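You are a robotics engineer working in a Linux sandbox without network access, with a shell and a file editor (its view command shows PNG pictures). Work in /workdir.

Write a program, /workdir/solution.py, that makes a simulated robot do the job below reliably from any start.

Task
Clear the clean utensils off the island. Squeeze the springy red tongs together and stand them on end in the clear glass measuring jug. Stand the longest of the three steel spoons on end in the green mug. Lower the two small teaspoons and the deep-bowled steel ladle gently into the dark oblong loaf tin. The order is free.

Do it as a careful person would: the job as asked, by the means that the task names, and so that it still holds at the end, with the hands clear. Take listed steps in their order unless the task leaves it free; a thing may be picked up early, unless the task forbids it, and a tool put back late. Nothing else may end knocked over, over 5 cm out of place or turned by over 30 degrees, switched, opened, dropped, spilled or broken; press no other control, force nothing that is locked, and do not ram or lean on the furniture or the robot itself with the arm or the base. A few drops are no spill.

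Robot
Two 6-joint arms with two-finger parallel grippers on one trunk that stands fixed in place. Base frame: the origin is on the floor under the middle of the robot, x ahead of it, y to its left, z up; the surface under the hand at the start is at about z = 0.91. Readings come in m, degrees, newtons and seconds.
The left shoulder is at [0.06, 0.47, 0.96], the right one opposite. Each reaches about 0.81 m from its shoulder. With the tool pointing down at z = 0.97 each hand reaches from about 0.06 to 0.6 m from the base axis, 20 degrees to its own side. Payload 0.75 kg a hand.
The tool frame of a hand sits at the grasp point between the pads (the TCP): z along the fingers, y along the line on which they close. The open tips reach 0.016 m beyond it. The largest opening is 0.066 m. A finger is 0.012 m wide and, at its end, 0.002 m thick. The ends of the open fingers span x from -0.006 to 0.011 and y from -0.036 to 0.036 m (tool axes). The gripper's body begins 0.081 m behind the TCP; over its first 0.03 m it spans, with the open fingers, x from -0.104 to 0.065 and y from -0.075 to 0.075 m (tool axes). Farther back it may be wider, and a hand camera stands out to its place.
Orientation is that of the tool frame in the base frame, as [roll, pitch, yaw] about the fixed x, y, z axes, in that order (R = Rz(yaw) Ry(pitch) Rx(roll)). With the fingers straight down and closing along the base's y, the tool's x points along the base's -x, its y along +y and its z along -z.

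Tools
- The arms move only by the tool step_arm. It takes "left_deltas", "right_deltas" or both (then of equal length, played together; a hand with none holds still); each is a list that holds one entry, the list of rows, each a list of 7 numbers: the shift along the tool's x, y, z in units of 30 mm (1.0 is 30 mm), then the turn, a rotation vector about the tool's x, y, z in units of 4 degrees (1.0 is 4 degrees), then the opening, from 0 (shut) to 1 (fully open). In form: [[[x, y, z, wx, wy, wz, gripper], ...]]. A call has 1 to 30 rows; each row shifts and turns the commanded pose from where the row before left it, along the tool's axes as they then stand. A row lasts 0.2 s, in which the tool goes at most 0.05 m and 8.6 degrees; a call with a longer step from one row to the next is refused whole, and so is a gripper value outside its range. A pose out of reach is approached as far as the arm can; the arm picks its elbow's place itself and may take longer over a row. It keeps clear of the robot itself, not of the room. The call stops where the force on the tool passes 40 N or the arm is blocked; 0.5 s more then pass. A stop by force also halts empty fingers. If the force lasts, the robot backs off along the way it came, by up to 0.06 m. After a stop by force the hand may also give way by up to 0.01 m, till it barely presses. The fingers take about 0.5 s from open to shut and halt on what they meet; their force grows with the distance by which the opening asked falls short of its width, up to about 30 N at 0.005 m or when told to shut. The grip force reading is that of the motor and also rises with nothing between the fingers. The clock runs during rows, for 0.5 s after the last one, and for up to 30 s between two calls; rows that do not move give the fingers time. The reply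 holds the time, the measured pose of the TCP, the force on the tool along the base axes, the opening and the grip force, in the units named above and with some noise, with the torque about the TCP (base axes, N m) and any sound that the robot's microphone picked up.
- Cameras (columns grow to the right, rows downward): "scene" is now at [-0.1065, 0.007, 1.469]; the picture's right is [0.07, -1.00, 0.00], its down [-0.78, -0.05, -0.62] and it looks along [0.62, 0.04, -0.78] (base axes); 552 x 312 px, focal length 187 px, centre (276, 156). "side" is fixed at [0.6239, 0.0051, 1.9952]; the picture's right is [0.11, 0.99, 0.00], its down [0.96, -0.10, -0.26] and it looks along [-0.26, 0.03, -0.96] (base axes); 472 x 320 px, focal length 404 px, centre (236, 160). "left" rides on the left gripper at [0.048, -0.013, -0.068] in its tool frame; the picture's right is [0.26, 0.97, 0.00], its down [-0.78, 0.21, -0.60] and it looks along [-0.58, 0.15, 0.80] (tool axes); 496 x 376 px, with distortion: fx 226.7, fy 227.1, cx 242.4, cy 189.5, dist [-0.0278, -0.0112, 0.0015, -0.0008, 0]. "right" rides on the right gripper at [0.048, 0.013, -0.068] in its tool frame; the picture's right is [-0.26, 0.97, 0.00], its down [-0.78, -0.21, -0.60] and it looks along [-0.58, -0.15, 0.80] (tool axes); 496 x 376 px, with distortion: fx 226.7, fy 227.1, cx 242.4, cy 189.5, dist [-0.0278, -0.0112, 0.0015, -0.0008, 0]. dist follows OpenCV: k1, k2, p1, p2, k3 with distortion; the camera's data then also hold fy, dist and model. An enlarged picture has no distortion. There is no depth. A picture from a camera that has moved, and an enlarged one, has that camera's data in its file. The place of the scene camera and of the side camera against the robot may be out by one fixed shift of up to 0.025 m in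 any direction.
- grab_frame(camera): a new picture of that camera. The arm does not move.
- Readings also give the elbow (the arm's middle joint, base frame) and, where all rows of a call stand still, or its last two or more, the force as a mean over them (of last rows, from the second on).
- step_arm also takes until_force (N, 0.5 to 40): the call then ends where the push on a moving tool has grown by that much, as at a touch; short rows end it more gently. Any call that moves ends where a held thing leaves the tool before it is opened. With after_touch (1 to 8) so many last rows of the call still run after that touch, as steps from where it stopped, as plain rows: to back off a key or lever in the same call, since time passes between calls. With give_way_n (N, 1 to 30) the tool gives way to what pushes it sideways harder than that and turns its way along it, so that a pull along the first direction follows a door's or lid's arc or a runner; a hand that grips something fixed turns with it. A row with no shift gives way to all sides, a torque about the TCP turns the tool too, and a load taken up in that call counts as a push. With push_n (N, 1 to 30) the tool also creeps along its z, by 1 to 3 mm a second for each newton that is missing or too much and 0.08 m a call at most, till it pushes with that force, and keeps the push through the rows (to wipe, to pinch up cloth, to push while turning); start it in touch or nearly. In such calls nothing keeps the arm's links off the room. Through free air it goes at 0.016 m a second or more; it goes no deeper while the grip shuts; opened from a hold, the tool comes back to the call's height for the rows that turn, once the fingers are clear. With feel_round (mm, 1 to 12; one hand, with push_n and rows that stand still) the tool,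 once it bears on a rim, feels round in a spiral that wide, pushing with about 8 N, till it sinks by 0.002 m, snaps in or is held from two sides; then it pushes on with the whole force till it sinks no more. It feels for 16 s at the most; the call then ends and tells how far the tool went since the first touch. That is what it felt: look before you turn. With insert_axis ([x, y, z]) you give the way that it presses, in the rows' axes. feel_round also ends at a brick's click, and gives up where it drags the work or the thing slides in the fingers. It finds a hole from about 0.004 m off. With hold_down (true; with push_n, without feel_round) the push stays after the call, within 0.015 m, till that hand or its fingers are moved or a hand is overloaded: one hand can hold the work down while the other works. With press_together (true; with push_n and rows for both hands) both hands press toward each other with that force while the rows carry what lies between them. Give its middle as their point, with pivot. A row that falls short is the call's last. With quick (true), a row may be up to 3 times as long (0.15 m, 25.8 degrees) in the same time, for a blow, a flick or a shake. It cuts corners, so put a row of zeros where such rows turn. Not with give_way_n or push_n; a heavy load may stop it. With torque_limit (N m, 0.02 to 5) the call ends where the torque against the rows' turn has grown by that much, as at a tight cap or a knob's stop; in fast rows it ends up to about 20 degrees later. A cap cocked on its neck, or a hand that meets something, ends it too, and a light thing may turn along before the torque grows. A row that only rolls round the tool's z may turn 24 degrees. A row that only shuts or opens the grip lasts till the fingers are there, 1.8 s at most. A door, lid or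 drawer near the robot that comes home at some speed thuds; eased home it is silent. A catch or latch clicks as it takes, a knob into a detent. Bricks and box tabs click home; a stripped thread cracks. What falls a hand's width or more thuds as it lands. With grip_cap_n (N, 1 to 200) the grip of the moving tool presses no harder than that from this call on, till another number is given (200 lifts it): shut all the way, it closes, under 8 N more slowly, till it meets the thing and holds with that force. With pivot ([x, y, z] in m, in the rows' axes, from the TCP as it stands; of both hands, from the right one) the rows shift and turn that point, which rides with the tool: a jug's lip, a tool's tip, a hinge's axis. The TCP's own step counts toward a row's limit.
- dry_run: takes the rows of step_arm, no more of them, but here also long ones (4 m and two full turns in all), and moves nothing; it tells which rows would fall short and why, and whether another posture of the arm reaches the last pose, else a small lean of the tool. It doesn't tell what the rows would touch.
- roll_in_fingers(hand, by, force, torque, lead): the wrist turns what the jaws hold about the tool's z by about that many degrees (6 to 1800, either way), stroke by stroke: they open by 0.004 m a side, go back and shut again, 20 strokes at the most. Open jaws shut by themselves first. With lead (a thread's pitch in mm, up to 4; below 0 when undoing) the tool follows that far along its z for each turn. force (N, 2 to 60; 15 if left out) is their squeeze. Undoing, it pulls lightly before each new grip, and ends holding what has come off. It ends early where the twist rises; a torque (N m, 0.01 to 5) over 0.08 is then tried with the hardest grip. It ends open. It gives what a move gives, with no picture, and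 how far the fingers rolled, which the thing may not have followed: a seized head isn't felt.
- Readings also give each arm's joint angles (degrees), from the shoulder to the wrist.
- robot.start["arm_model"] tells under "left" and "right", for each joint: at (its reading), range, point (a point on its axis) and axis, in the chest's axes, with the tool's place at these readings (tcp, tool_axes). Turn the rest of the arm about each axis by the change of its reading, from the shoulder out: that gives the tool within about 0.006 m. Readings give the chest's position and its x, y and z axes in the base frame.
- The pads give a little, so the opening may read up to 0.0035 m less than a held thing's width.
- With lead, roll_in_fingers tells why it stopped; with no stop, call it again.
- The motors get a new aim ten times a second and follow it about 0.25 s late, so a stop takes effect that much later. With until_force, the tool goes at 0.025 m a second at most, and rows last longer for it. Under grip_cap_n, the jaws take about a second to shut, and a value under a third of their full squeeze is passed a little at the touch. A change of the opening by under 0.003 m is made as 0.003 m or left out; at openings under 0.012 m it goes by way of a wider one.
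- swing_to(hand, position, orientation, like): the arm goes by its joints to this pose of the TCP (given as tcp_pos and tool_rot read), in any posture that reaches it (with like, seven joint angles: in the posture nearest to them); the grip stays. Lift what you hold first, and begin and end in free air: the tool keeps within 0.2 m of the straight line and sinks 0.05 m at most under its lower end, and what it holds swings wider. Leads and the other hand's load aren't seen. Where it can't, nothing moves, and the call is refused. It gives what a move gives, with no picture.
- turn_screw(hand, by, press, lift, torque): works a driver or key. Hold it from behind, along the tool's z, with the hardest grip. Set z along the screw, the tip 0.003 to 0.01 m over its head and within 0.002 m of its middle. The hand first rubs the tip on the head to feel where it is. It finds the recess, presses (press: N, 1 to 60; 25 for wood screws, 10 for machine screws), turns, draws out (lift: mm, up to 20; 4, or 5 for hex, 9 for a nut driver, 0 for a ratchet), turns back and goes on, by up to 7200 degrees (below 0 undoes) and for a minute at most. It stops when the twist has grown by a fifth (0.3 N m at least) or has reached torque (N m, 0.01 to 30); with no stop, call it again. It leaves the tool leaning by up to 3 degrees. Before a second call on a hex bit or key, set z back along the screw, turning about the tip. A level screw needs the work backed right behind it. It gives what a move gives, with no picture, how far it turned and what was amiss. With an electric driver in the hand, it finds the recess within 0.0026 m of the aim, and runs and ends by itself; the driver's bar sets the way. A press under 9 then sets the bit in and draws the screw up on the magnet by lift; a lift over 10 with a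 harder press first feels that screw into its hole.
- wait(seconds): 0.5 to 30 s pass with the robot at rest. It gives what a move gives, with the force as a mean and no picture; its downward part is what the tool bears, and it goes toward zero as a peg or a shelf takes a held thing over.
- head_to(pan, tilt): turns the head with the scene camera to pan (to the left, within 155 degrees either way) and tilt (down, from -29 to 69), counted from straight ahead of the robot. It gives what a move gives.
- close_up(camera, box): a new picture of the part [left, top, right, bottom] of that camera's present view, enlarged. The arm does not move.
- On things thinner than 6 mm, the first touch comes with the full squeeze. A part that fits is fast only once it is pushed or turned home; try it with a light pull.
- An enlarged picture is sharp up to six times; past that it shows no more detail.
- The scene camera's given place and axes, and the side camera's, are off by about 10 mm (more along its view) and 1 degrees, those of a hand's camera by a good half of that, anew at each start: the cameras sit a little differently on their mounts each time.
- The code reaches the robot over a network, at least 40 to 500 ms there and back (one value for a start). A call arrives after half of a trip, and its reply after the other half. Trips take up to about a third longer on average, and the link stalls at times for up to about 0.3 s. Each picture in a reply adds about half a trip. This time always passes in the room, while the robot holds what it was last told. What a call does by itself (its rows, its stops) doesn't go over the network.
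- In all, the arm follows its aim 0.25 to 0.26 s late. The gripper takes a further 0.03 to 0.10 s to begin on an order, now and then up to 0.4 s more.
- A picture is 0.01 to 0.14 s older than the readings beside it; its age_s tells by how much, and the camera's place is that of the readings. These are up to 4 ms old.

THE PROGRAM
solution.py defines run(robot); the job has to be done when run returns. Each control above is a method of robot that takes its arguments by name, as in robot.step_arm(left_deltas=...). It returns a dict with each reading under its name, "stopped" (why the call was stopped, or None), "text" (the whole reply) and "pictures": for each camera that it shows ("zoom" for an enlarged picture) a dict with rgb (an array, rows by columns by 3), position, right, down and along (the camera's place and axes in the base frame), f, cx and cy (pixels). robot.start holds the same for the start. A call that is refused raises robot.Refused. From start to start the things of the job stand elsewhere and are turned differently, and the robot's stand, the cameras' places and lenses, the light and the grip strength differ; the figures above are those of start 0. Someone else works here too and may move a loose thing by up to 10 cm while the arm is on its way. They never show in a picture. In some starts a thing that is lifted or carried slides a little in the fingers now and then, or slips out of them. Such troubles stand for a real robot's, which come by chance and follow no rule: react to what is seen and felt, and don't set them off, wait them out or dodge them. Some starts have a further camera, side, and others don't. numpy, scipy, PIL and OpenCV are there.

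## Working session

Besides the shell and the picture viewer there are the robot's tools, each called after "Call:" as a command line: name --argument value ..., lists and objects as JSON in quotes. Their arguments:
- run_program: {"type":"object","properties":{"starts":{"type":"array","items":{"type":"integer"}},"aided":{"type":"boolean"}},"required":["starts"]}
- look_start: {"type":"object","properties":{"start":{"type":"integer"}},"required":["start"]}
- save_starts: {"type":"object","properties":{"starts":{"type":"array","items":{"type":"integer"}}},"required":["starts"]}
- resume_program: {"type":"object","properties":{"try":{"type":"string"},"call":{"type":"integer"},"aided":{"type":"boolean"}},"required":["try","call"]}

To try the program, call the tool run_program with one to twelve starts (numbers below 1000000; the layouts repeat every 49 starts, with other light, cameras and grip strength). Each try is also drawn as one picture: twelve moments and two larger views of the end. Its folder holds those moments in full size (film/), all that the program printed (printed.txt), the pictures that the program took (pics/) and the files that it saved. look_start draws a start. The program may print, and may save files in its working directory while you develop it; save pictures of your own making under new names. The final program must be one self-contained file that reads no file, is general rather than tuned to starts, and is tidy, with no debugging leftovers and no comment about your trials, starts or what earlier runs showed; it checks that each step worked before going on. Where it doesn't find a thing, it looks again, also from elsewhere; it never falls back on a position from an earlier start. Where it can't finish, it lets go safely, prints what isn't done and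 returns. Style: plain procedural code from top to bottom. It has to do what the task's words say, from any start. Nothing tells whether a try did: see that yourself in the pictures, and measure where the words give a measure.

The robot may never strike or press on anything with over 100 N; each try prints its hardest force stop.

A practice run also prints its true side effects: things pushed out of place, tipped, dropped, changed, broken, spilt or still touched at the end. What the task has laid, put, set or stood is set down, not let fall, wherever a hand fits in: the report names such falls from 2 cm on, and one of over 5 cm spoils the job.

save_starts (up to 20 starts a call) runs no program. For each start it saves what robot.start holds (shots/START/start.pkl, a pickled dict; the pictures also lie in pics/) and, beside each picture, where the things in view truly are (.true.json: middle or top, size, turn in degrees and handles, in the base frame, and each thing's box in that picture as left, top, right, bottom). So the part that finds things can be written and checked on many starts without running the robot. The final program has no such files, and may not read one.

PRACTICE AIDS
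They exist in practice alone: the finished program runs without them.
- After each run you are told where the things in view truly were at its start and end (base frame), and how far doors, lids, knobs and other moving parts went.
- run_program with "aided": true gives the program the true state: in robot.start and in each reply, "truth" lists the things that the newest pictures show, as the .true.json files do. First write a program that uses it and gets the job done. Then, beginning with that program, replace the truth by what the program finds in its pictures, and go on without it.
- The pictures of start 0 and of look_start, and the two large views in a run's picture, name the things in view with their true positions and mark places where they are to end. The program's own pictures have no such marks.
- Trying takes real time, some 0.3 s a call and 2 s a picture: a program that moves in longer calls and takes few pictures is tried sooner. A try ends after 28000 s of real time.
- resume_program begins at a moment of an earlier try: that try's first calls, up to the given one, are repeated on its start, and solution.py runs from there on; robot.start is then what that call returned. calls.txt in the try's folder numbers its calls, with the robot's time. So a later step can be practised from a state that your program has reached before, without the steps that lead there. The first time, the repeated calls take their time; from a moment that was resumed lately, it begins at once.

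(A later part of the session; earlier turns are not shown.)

Call:
run_program --starts '[156,157,158,159,160,161]' --aided false

```text
start 156: the program ran to its end; ended at 498 s after 273 calls; force stops 1, the hardest at 40 N; side effects: none; picture: runs/033_start156/film.png
truly, at the start (base frame, m): tongs middle [0.424, -0.078, 0.925], turned 88.0 degrees; measuring jug top [0.58, 0.02, 0.917], turned -90.0 degrees; spoon middle [0.405, 0.261, 0.919], turned -93.0 degrees; mug top [0.658, 0.195, 0.917], turned 152.0 degrees; teaspoon middle [0.459, 0.228, 0.917], turned -89.0 degrees; loaf tin middle [0.3, 0.02, 0.945], turned -90.0 degrees; teaspoon middle [0.314, 0.227, 0.917], turned 68.0 degrees; sauce ladle middle [0.512, -0.183, 0.94], turned -90.0 degrees; measuring jug middle [0.58, 0.043, 0.969], turned -90.0 degrees; split vanilla pod middle [0.605, 0.329, 0.912], turned -98.0 degrees; mug middle [0.642, 0.203, 0.957], turned 152.0 degrees
truly, at the end (base frame, m): tongs middle [0.597, 0.009, 1.053], turned 163.0 degrees; measuring jug top [0.58, 0.02, 0.917], turned -90.0 degrees; spoon middle [0.685, 0.193, 0.993], turned 177.0 degrees; mug top [0.658, 0.195, 0.917], turned 152.0 degrees; teaspoon middle [0.277, 0.017, 0.921], turned -91.0 degrees; loaf tin middle [0.302, 0.02, 0.945], turned -90.0 degrees; teaspoon middle [0.328, 0.024, 0.921], turned 95.0 degrees; sauce ladle middle [0.306, 0.022, 0.944], turned -87.0 degrees; sugar bowl middle [0.545, 0.55, 0.946], turned -90.0 degrees; split vanilla pod middle [0.605, 0.329, 0.912], turned -98.0 degrees; baked custard middle [0.56, 0.665, 0.934], turned -60.0 degrees; torch gas knob middle [0.525, 0.795, 1.058], turned to 0.0 degrees (shut 0.0, open 90.0)
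truly, parts that move: kitchen timer dial turns from 0 (shut) to 355 (open) degrees: 0 at the start, 0 to 0 on the way, 0 at the end; torch gas knob turns from 0 (shut) to 90 (open) degrees: 0 at the start, 0 to 0 on the way, 0 at the end
Setback: there is no sign of the teaspoon at the mapped place.

start 157: the program ran to its end; ended at 449 s after 276 calls; force stops 0; side effects: none; picture: runs/033_start157/film.png
truly, at the start (base frame, m): tongs middle [0.456, -0.222, 0.925], turned -88.0 degrees; measuring jug top [0.58, -0.08, 0.917], turned -90.0 degrees; spoon middle [0.39, 0.13, 0.919], turned -90.0 degrees; mug top [0.601, 0.098, 0.917], turned 95.0 degrees; teaspoon middle [0.461, 0.156, 0.917], turned 78.0 degrees; loaf tin middle [0.331, -0.112, 0.945], turned 93.0 degrees; teaspoon middle [0.277, 0.089, 0.917], turned 156.0 degrees; sauce ladle middle [0.53, -0.28, 0.94], turned 90.0 degrees; mug middle [0.599, 0.116, 0.957], turned 95.0 degrees; measuring jug middle [0.58, -0.057, 0.969], turned -90.0 degrees; split vanilla pod middle [0.605, 0.229, 0.912], turned -98.0 degrees
truly, at the end (base frame, m): tongs middle [0.617, -0.056, 1.049], turned -133.0 degrees; measuring jug top [0.58, -0.08, 0.917], turned -90.0 degrees; spoon middle [0.627, 0.093, 0.992], turned 170.0 degrees; mug top [0.601, 0.098, 0.917], turned 95.0 degrees; teaspoon middle [0.355, -0.102, 0.921], turned -85.0 degrees; loaf tin middle [0.331, -0.112, 0.945], turned 93.0 degrees; teaspoon middle [0.308, -0.11, 0.921], turned -88.0 degrees; sauce ladle middle [0.334, -0.114, 0.944], turned 93.0 degrees; sugar bowl middle [0.545, 0.45, 0.946], turned -90.0 degrees; torch gas knob middle [0.525, 0.695, 1.058], turned to 0.0 degrees (shut 0.0, open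 90.0); baked custard middle [0.56, 0.565, 0.934], turned -60.0 degrees; kitchen torch middle [0.534, 0.669, 0.98], turned -70.0 degrees
truly, parts that move: torch gas knob turns from 0 (shut) to 90 (open) degrees: 0 at the start, 0 to 0 on the way, 0 at the end; torch igniter slides from 0 (shut) to 5 (open) mm: -0 at the start, -0 to -0 on the way, -0 at the end; kitchen timer dial turns from 0 (shut) to 355 (open) degrees: 0 at the start, 0 to 0 on the way, 0 at the end
Setback: there is no sign of the teaspoon at the mapped place.

start 158: the program ran to its end; ended at 482 s after 279 calls; force stops 0; side effects: none; picture: runs/033_start158/film.png
truly, at the start (base frame, m): tongs middle [0.405, -0.185, 0.925], turned 90.0 degrees; measuring jug top [0.569, -0.015, 0.917], turned 177.0 degrees; spoon middle [0.39, 0.13, 0.919], turned -90.0 degrees; mug top [0.518, 0.164, 0.917], turned 13.0 degrees; teaspoon middle [0.393, 0.307, 0.917], turned 89.0 degrees; loaf tin middle [0.287, -0.129, 0.945], turned 82.0 degrees; teaspoon middle [0.259, 0.185, 0.917], turned 92.0 degrees; sauce ladle middle [0.508, -0.299, 0.94], turned -86.0 degrees; mug middle [0.535, 0.168, 0.957], turned 13.0 degrees; measuring jug middle [0.592, -0.016, 0.969], turned 177.0 degrees; split vanilla pod middle [0.605, 0.229, 0.912], turned -98.0 degrees
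truly, at the end (base frame, m): tongs middle [0.611, -0.001, 1.049], turned -148.0 degrees; measuring jug top [0.569, -0.015, 0.917], turned 177.0 degrees; spoon middle [0.543, 0.155, 0.993], turned 166.0 degrees; mug top [0.518, 0.164, 0.917], turned 13.0 degrees; teaspoon middle [0.319, -0.116, 0.921], turned -97.0 degrees; loaf tin middle [0.284, -0.131, 0.945], turned 83.0 degrees; teaspoon middle [0.271, -0.131, 0.921], turned -96.0 degrees; sauce ladle middle [0.284, -0.129, 0.937], turned -87.0 degrees; sugar bowl middle [0.545, 0.45, 0.946], turned -90.0 degrees; torch gas knob middle [0.525, 0.695, 1.058], turned to 0.0 degrees (shut 0.0, open 90.0); baked custard middle [0.56, 0.565, 0.934], turned -60.0 degrees; kitchen torch middle [0.534, 0.669, 0.98], turned -70.0 degrees
truly, parts that move: torch gas knob turns from 0 (shut) to 90 (open) degrees: 0 at the start, 0 to 0 on the way, 0 at the end; torch igniter slides from 0 (shut) to 5 (open) mm: -0 at the start, -0 to -0 on the way, -0 at the end; kitchen timer dial turns from 0 (shut) to 355 (open) degrees: 0 at the start, 0 to 0 on the way, 0 at the end
Setback: there is no sign of the ladle at the mapped place.
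Setback: the right arm was stopped in row 6 (right hand): the held thing left the tool; the commanded pose is now the measured one.

start 159: the program ran to its end; ended at 372 s after 234 calls; force stops 0; side effects: none; picture: runs/033_start159/film.png
truly, at the start (base frame, m): tongs middle [0.405, -0.135, 0.925], turned 90.0 degrees; measuring jug top [0.614, 0.023, 0.917], turned -1.0 degrees; spoon middle [0.395, 0.166, 0.919], turned -91.0 degrees; mug top [0.663, 0.135, 0.917], turned 92.0 degrees; teaspoon middle [0.486, 0.263, 0.917], turned -110.0 degrees; loaf tin middle [0.3, -0.119, 0.945], turned -88.0 degrees; teaspoon middle [0.331, 0.297, 0.917], turned 85.0 degrees; sauce ladle middle [0.538, -0.26, 0.94], turned -91.0 degrees; measuring jug middle [0.591, 0.023, 0.969], turned -1.0 degrees; split vanilla pod middle [0.605, 0.279, 0.912], turned -98.0 degrees; mug middle [0.662, 0.153, 0.957], turned 92.0 degrees
truly, at the end (base frame, m): tongs middle [0.646, 0.054, 1.05], turned -122.0 degrees; measuring jug top [0.614, 0.023, 0.917], turned -1.0 degrees; spoon middle [0.69, 0.126, 0.993], turned 174.0 degrees; mug top [0.663, 0.135, 0.917], turned 92.0 degrees; teaspoon middle [0.284, -0.109, 0.921], turned -90.0 degrees; loaf tin middle [0.3, -0.119, 0.945], turned -88.0 degrees; teaspoon middle [0.312, -0.115, 0.921], turned -76.0 degrees; sauce ladle middle [0.288, -0.12, 0.938], turned -92.0 degrees; sugar bowl middle [0.545, 0.5, 0.946], turned -90.0 degrees; torch gas knob middle [0.525, 0.745, 1.058], turned to 0.0 degrees (shut 0.0, open 90.0)
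truly, parts that move: torch gas knob turns from 0 (shut) to 90 (open) degrees: 0 at the start, 0 to 0 on the way, 0 at the end; torch igniter slides from 0 (shut) to 5 (open) mm: -0 at the start, -0 to -0 on the way, -0 at the end; kitchen timer dial turns from 0 (shut) to 355 (open) degrees: 0 at the start, 0 to 0 on the way, 0 at the end

start 160: the program ran to its end; ended at 404 s after 237 calls; force stops 0; side effects: none; picture: runs/033_start160/film.png
truly, at the start (base frame, m): tongs middle [0.538, -0.205, 0.925], turned 101.0 degrees; spoon middle [0.507, 0.119, 0.919], turned -89.0 degrees; mug top [0.632, 0.153, 0.917], turned 106.0 degrees; teaspoon middle [0.463, 0.263, 0.917], turned -178.0 degrees; loaf tin middle [0.4, -0.08, 0.945], turned -90.0 degrees; teaspoon middle [0.37, 0.091, 0.917], turned 171.0 degrees; sauce ladle middle [0.63, -0.28, 0.94], turned 90.0 degrees; mug middle [0.627, 0.17, 0.957], turned 106.0 degrees
truly, at the end (base frame, m): tongs middle [0.691, -0.102, 1.053], turned 117.0 degrees; spoon middle [0.657, 0.142, 0.993], turned 167.0 degrees; mug top [0.632, 0.153, 0.917], turned 106.0 degrees; teaspoon middle [0.387, -0.074, 0.921], turned -92.0 degrees; loaf tin middle [0.399, -0.079, 0.945], turned -90.0 degrees; teaspoon middle [0.422, -0.064, 0.921], turned 86.0 degrees; sauce ladle middle [0.404, -0.084, 0.944], turned 94.0 degrees; torch gas knob middle [0.625, 0.695, 1.058], turned to 0.0 degrees (shut 0.0, open 90.0); sugar bowl middle [0.645, 0.45, 0.946], turned -90.0 degrees
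truly, parts that move: torch gas knob turns from 0 (shut) to 90 (open) degrees: 0 at the start, 0 to 0 on the way, 0 at the end; kitchen timer dial turns from 0 (shut) to 355 (open) degrees: 0 at the start, 0 to 0 on the way, 0 at the end

start 161: the program ran to its end; ended at 372 s after 238 calls; force stops 0; side effects: none; picture: runs/033_start161/film.png
truly, at the start (base frame, m): tongs middle [0.405, -0.235, 0.925], turned 90.0 degrees; measuring jug top [0.515, -0.097, 0.917], turned 95.0 degrees; spoon middle [0.438, 0.199, 0.919], turned 68.0 degrees; mug top [0.658, 0.066, 0.917], turned -97.0 degrees; teaspoon middle [0.531, 0.25, 0.917], turned 98.0 degrees; loaf tin middle [0.3, -0.13, 0.945], turned -90.0 degrees; teaspoon middle [0.312, 0.128, 0.917], turned -108.0 degrees; sauce ladle middle [0.531, -0.366, 0.94], turned -84.0 degrees; measuring jug middle [0.517, -0.12, 0.969], turned 95.0 degrees; split vanilla pod middle [0.605, 0.179, 0.912], turned -98.0 degrees; ramekin middle [0.668, -0.197, 0.934], turned 12.0 degrees; mug middle [0.656, 0.048, 0.957], turned -97.0 degrees
truly, at the end (base frame, m): tongs middle [0.559, -0.097, 1.049], turned -166.0 degrees; measuring jug top [0.515, -0.097, 0.917], turned 95.0 degrees; spoon middle [0.675, 0.045, 0.993], turned 134.0 degrees; mug top [0.658, 0.066, 0.917], turned -97.0 degrees; teaspoon middle [0.33, -0.122, 0.921], turned -92.0 degrees; loaf tin middle [0.296, -0.13, 0.945], turned -90.0 degrees; teaspoon middle [0.28, -0.12, 0.921], turned -94.0 degrees; sauce ladle middle [0.304, -0.126, 0.944], turned -90.0 degrees; sugar bowl middle [0.545, 0.4, 0.946], turned -90.0 degrees; kitchen torch middle [0.534, 0.619, 0.98], turned -70.0 degrees; baked custard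 middle [0.56, 0.515, 0.934], turned -60.0 degrees
truly, parts that move: torch gas knob turns from 0 (shut) to 90 (open) degrees: 0 at the start, 0 to 0 on the way, 0 at the end; torch igniter slides from 0 (shut) to 5 (open) mm: -0 at the start, -0 to -0 on the way, -0 at the end; kitchen timer dial turns from 0 (shut) to 355 (open) degrees: 0 at the start, 0 to 0 on the way, 0 at the end
```

View /workdir/runs/033_start160/film.png

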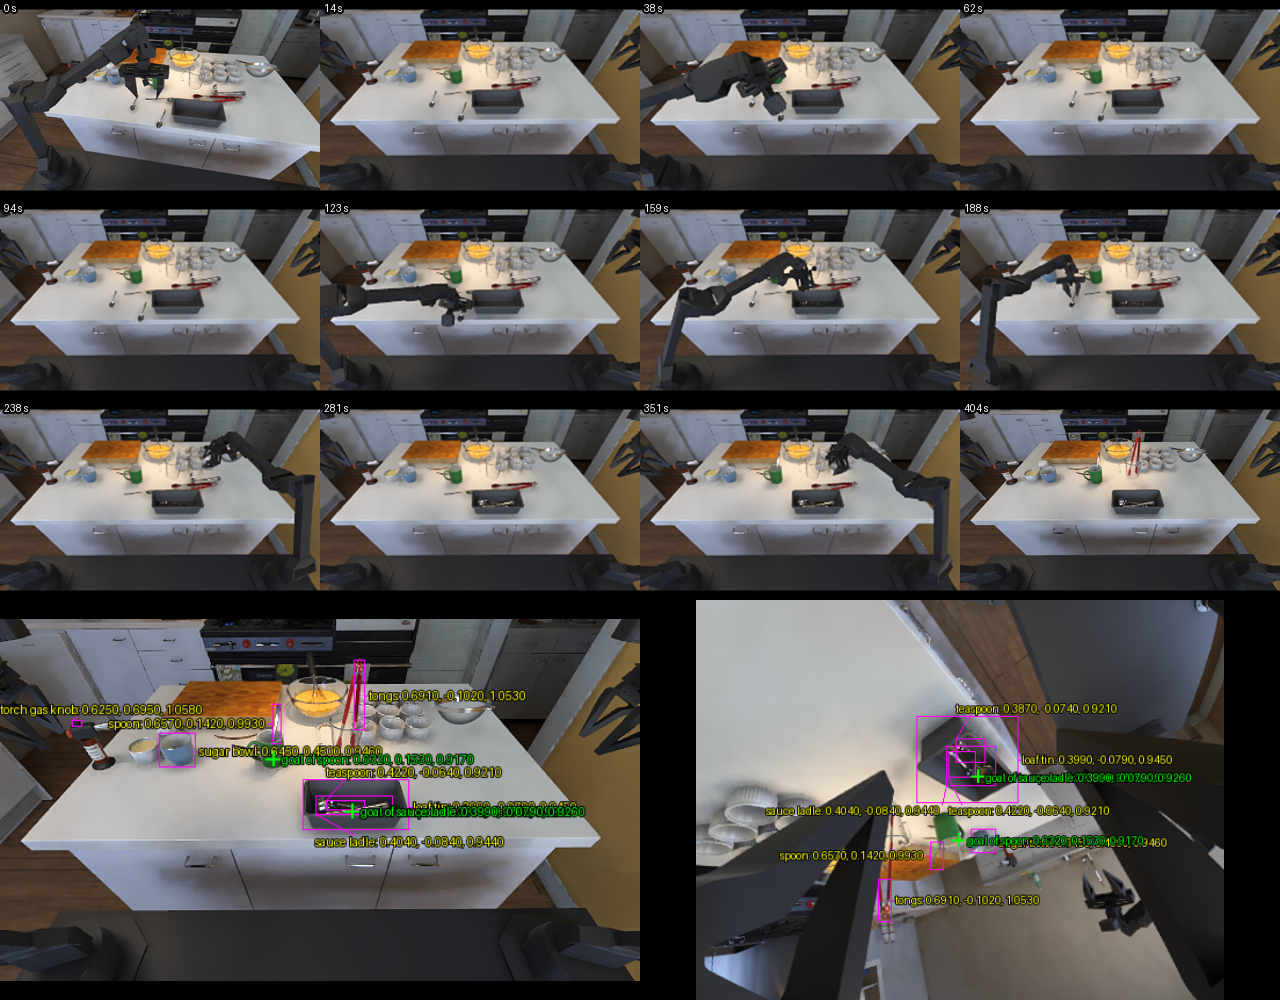

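Call:
run_program --starts '[162,163,164,165,166,167]' --aided false

```text
start 162: the program ran to its end; ended at 418 s after 254 calls; force stops 0; side effects: none; picture: runs/034_start162/film.png
truly, at the start (base frame, m): tongs middle [0.532, -0.209, 0.925], turned 100.0 degrees; measuring jug top [0.68, -0.08, 0.917], turned -90.0 degrees; spoon middle [0.519, 0.115, 0.919], turned -101.0 degrees; mug top [0.725, 0.121, 0.917], turned 151.0 degrees; teaspoon middle [0.464, 0.296, 0.917], turned 24.0 degrees; loaf tin middle [0.4, -0.08, 0.945], turned -90.0 degrees; teaspoon middle [0.376, 0.146, 0.917], turned -70.0 degrees; sauce ladle middle [0.65, -0.319, 0.94], turned 91.0 degrees
truly, at the end (base frame, m): tongs middle [0.697, -0.095, 1.053], turned 159.0 degrees; measuring jug top [0.68, -0.08, 0.917], turned -90.0 degrees; spoon middle [0.752, 0.122, 0.993], turned 170.0 degrees; mug top [0.725, 0.121, 0.917], turned 151.0 degrees; teaspoon middle [0.422, -0.069, 0.921], turned -89.0 degrees; loaf tin middle [0.4, -0.082, 0.945], turned -90.0 degrees; teaspoon middle [0.387, -0.073, 0.921], turned -88.0 degrees; sauce ladle middle [0.414, -0.087, 0.94], turned 92.0 degrees
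truly, parts that move: torch gas knob turns from 0 (shut) to 90 (open) degrees: 0 at the start, 0 to 0 on the way, 0 at the end; kitchen timer dial turns from 0 (shut) to 355 (open) degrees: 0 at the start, 0 to 0 on the way, 0 at the end
Setback: there is no sign of the ladle at the mapped place.

start 163: the program ran to its end; ended at 492 s after 280 calls; force stops 0; side effects: none; picture: runs/034_start163/film.png
truly, at the start (base frame, m): tongs middle [0.494, -0.063, 0.925], turned -95.0 degrees; measuring jug top [0.63, 0.07, 0.917], turned -90.0 degrees; spoon middle [0.44, 0.28, 0.919], turned -90.0 degrees; mug top [0.64, 0.254, 0.917], turned 17.0 degrees; teaspoon middle [0.488, 0.478, 0.917], turned -172.0 degrees; loaf tin middle [0.35, 0.07, 0.945], turned -90.0 degrees; teaspoon middle [0.368, 0.331, 0.917], turned -85.0 degrees; sauce ladle middle [0.593, -0.172, 0.94], turned -96.0 degrees; measuring jug middle [0.63, 0.093, 0.969], turned -90.0 degrees; mug middle [0.657, 0.259, 0.957], turned 17.0 degrees
truly, at the end (base frame, m): tongs middle [0.635, 0.056, 1.053], turned 150.0 degrees; measuring jug top [0.63, 0.07, 0.917], turned -90.0 degrees; spoon middle [0.667, 0.251, 0.993], turned 176.0 degrees; mug top [0.64, 0.254, 0.917], turned 17.0 degrees; teaspoon middle [0.374, 0.074, 0.921], turned 98.0 degrees; loaf tin middle [0.352, 0.071, 0.945], turned -91.0 degrees; teaspoon middle [0.334, 0.071, 0.921], turned -94.0 degrees; sauce ladle middle [0.355, 0.077, 0.944], turned -89.0 degrees
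truly, parts that move: kitchen timer dial turns from 0 (shut) to 355 (open) degrees: 0 at the start, 0 to 0 on the way, 0 at the end
Setback: the left arm was stopped in row 5 (left hand): the held thing left the tool; the commanded pose is now the measured one.

start 164: the program ran to its end; ended at 456 s after 248 calls; force stops 0; side effects: none; picture: runs/034_start164/film.png
truly, at the start (base frame, m): tongs middle [0.487, -0.235, 0.925], turned -100.0 degrees; measuring jug top [0.56, 0.037, 0.917], turned 104.0 degrees; spoon middle [0.44, 0.18, 0.919], turned -90.0 degrees; mug top [0.686, 0.183, 0.917], turned 78.0 degrees; teaspoon middle [0.496, 0.355, 0.917], turned -144.0 degrees; loaf tin middle [0.341, -0.065, 0.945], turned -94.0 degrees; teaspoon middle [0.346, 0.319, 0.917], turned -52.0 degrees; sauce ladle middle [0.58, -0.23, 0.94], turned 90.0 degrees; measuring jug middle [0.565, 0.015, 0.969], turned 104.0 degrees; mug middle [0.69, 0.201, 0.957], turned 78.0 degrees; split vanilla pod middle [0.655, 0.279, 0.912], turned -98.0 degrees
truly, at the end (base frame, m): tongs middle [0.595, 0.065, 1.049], turned -128.0 degrees; measuring jug top [0.56, 0.037, 0.917], turned 104.0 degrees; spoon middle [0.713, 0.178, 0.993], turned 180.0 degrees; mug top [0.686, 0.183, 0.917], turned 78.0 degrees; teaspoon middle [0.316, -0.053, 0.921], turned -103.0 degrees; loaf tin middle [0.34, -0.066, 0.945], turned -94.0 degrees; teaspoon middle [0.363, -0.064, 0.921], turned -87.0 degrees; sauce ladle middle [0.35, -0.066, 0.942], turned 82.0 degrees; sugar bowl middle [0.595, 0.5, 0.946], turned -90.0 degrees; torch gas knob middle [0.575, 0.745, 1.058], turned to 0.0 degrees (shut 0.0, open 90.0)
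truly, parts that move: torch gas knob turns from 0 (shut) to 90 (open) degrees: 0 at the start, 0 to 0 on the way, 0 at the end; kitchen timer dial turns from 0 (shut) to 355 (open) degrees: 0 at the start, 0 to 0 on the way, 0 at the end
Setback: there is no sign of the teaspoon at the mapped place.

start 165: the program ran to its end; ended at 396 s after 266 calls; force stops 0; side effects: none; picture: runs/034_start165/film.png
truly, at the start (base frame, m): tongs middle [0.405, -0.135, 0.925], turned 90.0 degrees; measuring jug top [0.58, -0.03, 0.917], turned -90.0 degrees; spoon middle [0.388, 0.257, 0.919], turned 79.0 degrees; mug top [0.55, 0.251, 0.917], turned -31.0 degrees; teaspoon middle [0.531, 0.124, 0.917], turned -1.0 degrees; loaf tin middle [0.3, -0.03, 0.945], turned -90.0 degrees; teaspoon middle [0.268, 0.185, 0.917], turned 114.0 degrees; sauce ladle middle [0.517, -0.24, 0.94], turned 60.0 degrees; mug middle [0.565, 0.242, 0.957], turned -31.0 degrees; measuring jug middle [0.58, -0.007, 0.969], turned -90.0 degrees; split vanilla pod middle [0.605, 0.279, 0.912], turned -98.0 degrees
truly, at the end (base frame, m): tongs middle [0.61, -0.037, 1.053], turned -175.0 degrees; measuring jug top [0.58, -0.03, 0.917], turned -90.0 degrees; spoon middle [0.572, 0.23, 0.995], turned 137.0 degrees; mug top [0.55, 0.251, 0.917], turned -31.0 degrees; teaspoon middle [0.325, -0.034, 0.921], turned -91.0 degrees; loaf tin middle [0.305, -0.03, 0.945], turned -89.0 degrees; teaspoon middle [0.275, -0.03, 0.921], turned 90.0 degrees; sauce ladle middle [0.304, -0.032, 0.944], turned 90.0 degrees; sugar bowl middle [0.545, 0.5, 0.946], turned -90.0 degrees; torch gas knob middle [0.525, 0.745, 1.058], turned to 0.0 degrees (shut 0.0, open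 90.0); mug middle [0.565, 0.242, 0.957], turned -31.0 degrees; baked custard middle [0.56, 0.615, 0.934], turned -60.0 degrees; kitchen torch middle [0.534, 0.719, 0.98], turned -70.0 degrees; split vanilla pod middle [0.605, 0.279, 0.912], turned -98.0 degrees
truly, parts that move: torch gas knob turns from 0 (shut) to 90 (open) degrees: 0 at the start, 0 to 0 on the way, 0 at the end; kitchen timer dial turns from 0 (shut) to 355 (open) degrees: 0 at the start, 0 to 0 on the way, 0 at the end
Setback: there is no sign of the teaspoon at the mapped place.
Setback: there is no sign of the ladle at the mapped place.

start 166: the program ran to its end; ended at 432 s after 233 calls; force stops 0; side effects: none; picture: runs/034_start166/film.png
truly, at the start (base frame, m): tongs middle [0.405, -0.185, 0.925], turned 90.0 degrees; measuring jug top [0.605, -0.004, 0.917], turned 10.0 degrees; spoon middle [0.403, 0.202, 0.919], turned 84.0 degrees; mug top [0.545, 0.137, 0.917], turned 93.0 degrees; teaspoon middle [0.46, 0.19, 0.917], turned -90.0 degrees; loaf tin middle [0.282, -0.05, 0.945], turned 91.0 degrees; teaspoon middle [0.279, 0.225, 0.917], turned 155.0 degrees; sauce ladle middle [0.514, -0.273, 0.94], turned -100.0 degrees; mug middle [0.544, 0.155, 0.957], turned 93.0 degrees; measuring jug middle [0.582, -0.008, 0.969], turned 10.0 degrees; split vanilla pod middle [0.605, 0.229, 0.912], turned -98.0 degrees
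truly, at the end (base frame, m): tongs middle [0.623, 0.004, 1.054], turned -123.0 degrees; measuring jug top [0.605, -0.004, 0.917], turned 10.0 degrees; spoon middle [0.56, 0.115, 0.993], turned 128.0 degrees; mug top [0.545, 0.137, 0.917], turned 93.0 degrees; teaspoon middle [0.269, -0.046, 0.921], turned -90.0 degrees; loaf tin middle [0.282, -0.051, 0.945], turned 91.0 degrees; teaspoon middle [0.294, -0.051, 0.921], turned 89.0 degrees; sauce ladle middle [0.272, -0.049, 0.938], turned -96.0 degrees; sugar bowl middle [0.545, 0.45, 0.946], turned -90.0 degrees; kitchen torch middle [0.534, 0.669, 0.98], turned -70.0 degrees; baked custard middle [0.56, 0.565, 0.934], turned -60.0 degrees
truly, parts that move: torch gas knob turns from 0 (shut) to 90 (open) degrees: 0 at the start, 0 to 0 on the way, 0 at the end; kitchen timer dial turns from 0 (shut) to 355 (open) degrees: 0 at the start, 0 to 0 on the way, 0 at the end; torch igniter slides from 0 (shut) to 5 (open) mm: -0 at the start, -0 to -0 on the way, -0 at the end

start 167: the program ran to its end; ended at 480 s after 278 calls; force stops 0; side effects: none; picture: runs/034_start167/film.png
truly, at the start (base frame, m): tongs middle [0.409, -0.196, 0.925], turned -88.0 degrees; measuring jug top [0.58, -0.13, 0.917], turned -90.0 degrees; spoon middle [0.335, 0.085, 0.919], turned -162.0 degrees; mug top [0.608, 0.041, 0.917], turned 142.0 degrees; teaspoon middle [0.469, 0.04, 0.917], turned 80.0 degrees; loaf tin middle [0.3, -0.13, 0.945], turned -90.0 degrees; teaspoon middle [0.352, 0.236, 0.917], turned -22.0 degrees; sauce ladle middle [0.529, -0.318, 0.94], turned -109.0 degrees; measuring jug middle [0.58, -0.107, 0.969], turned -90.0 degrees; mug middle [0.594, 0.052, 0.957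], turned 142.0 degrees; split vanilla pod middle [0.605, 0.179, 0.912], turned -98.0 degrees; ramekin middle [0.668, -0.197, 0.934], turned 12.0 degrees
truly, at the end (base frame, m): tongs middle [0.611, -0.106, 1.051], turned -127.0 degrees; measuring jug top [0.58, -0.13, 0.917], turned -90.0 degrees; spoon middle [0.635, 0.032, 0.994], turned 159.0 degrees; mug top [0.608, 0.041, 0.917], turned 142.0 degrees; teaspoon middle [0.276, -0.116, 0.921], turned 84.0 degrees; loaf tin middle [0.3, -0.13, 0.945], turned -90.0 degrees; teaspoon middle [0.324, -0.123, 0.921], turned -86.0 degrees; sauce ladle middle [0.297, -0.128, 0.944], turned -89.0 degrees; torch gas knob middle [0.525, 0.645, 1.058], turned to 0.0 degrees (shut 0.0, open 90.0); sugar bowl middle [0.545, 0.4, 0.946], turned -90.0 degrees; kitchen torch middle [0.534, 0.619, 0.98], turned -70.0 degrees; baked custard middle [0.56, 0.515, 0.934], turned -60.0 degrees; kitchen timer dial middle [0.665, 0.48, 0.958], turned to 0.0 degrees (shut 0.0, open 355.0)
truly, parts that move: torch gas knob turns from 0 (shut) to 90 (open) degrees: 0 at the start, 0 to 0 on the way, 0 at the end; kitchen timer dial turns from 0 (shut) to 355 (open) degrees: 0 at the start, 0 to 0 on the way, 0 at the end
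Setback: there is no sign of the teaspoon at the mapped place.
```

```bash
cd /workdir; ls runs/033_start160/film | tail -4; ls runs/033_start160/pics | tail -4; python - <<'E'
import glob
from PIL import Image, ImageDraw
ds=sorted(glob.glob('runs/03[34]_start*'))
M=Image.new('RGB',(4*400,3*340))
for i,d in enumerate(ds):
    fs=[f for f in sorted(glob.glob(d+'/film/*.png'))]
    f=[x for x in fs if 'end' not in x.split('/')[-1]][-1]
    im=Image.open(f).convert('RGB'); w,h=im.size
    c=im.crop((int(w*.33),int(h*.12),int(w*.69),int(h*.66))).resize((400,340),Image.LANCZOS)
    ImageDraw.Draw(c).text((4,4),d[-3:]+' '+f.split('/')[-1],fill=(255,255,0))
    M.paste(c,(i%4*400,i//4*340))
M.save('/tmp/ends.png')
E
```

```text
08_238s.png
09_281s.png
10_351s.png
11_404s.png
272_zoom.json
272_zoom.png
273_zoom.json
273_zoom.png
```

View /tmp/ends.png

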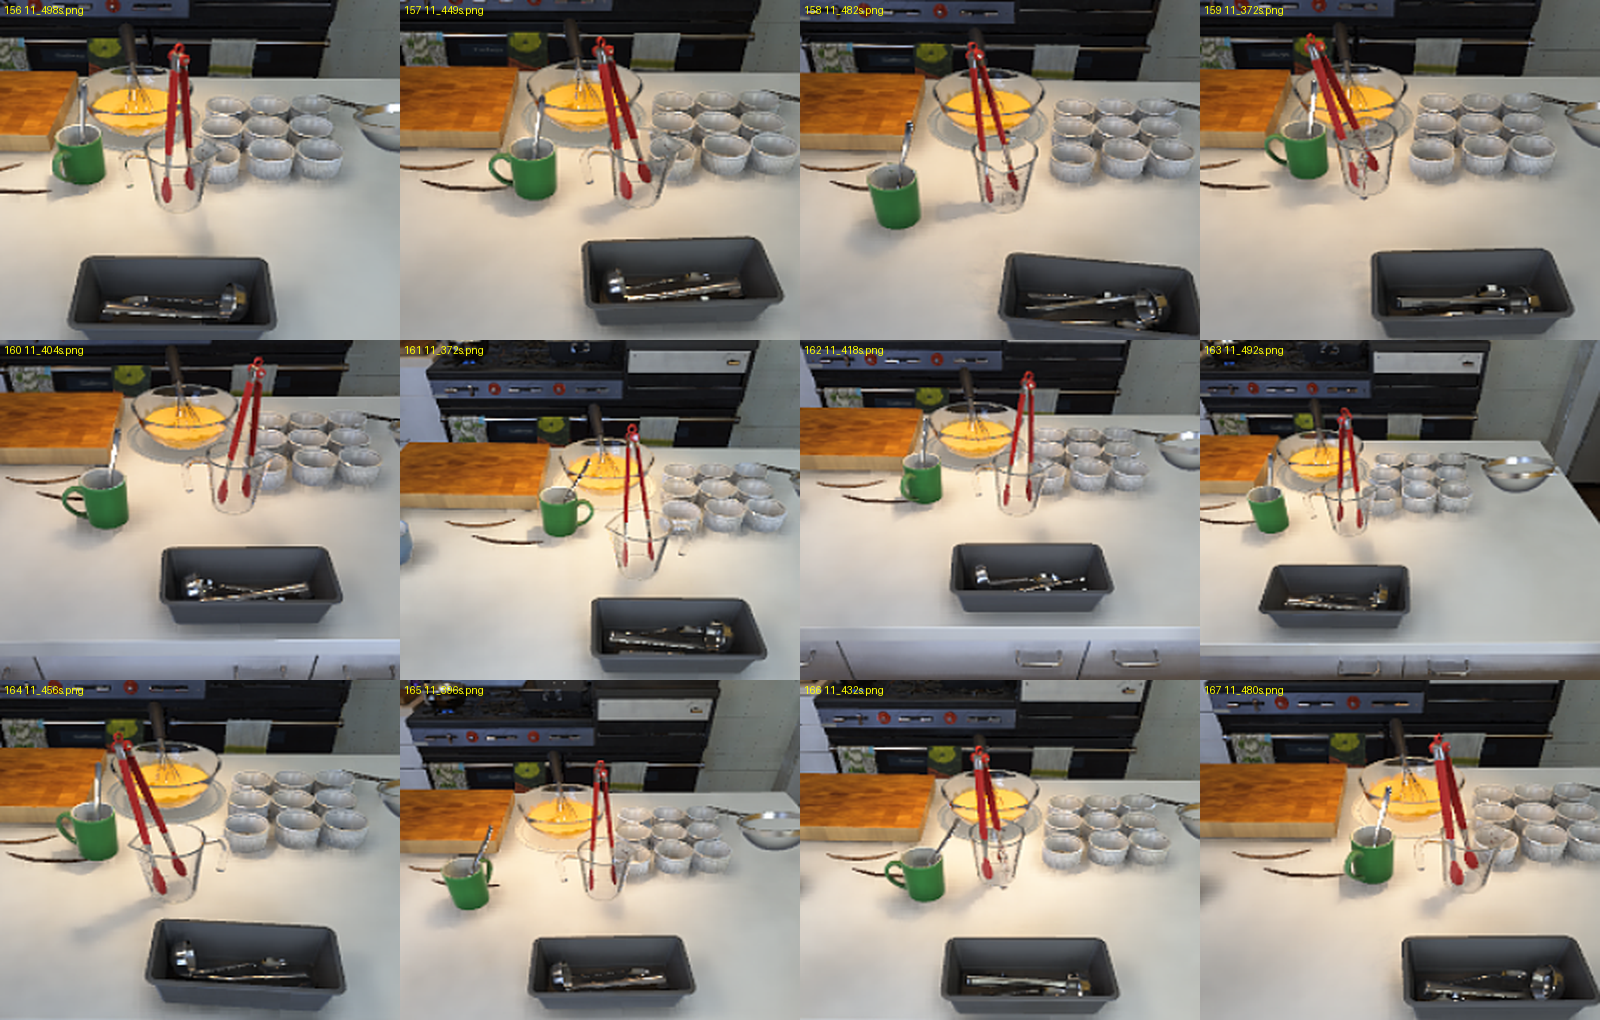

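```bash
cd /workdir; cmp solution.py old/solution032.py && echo same; cat runs/03[34]_start*/printed.txt | cut -c1-110 | sort | uniq -c; grep -l 'no sign' runs/03[34]_start*/printed.txt | wc -l; grep -il 'stop\|force' runs/033_start156/*.txt; ls runs/033_start156
```

```text
same
      1 Setback: the left arm was stopped in row 5 (left hand): the held thing left the tool; the commanded pose is no
      1 Setback: the right arm was stopped in row 6 (right hand): the held thing left the tool; the commanded pose is 
      3 Setback: there is no sign of the ladle at the mapped place.
      5 Setback: there is no sign of the teaspoon at the mapped place.
7
calls.txt
film
film.png
pics
printed.txt
solution.py
```

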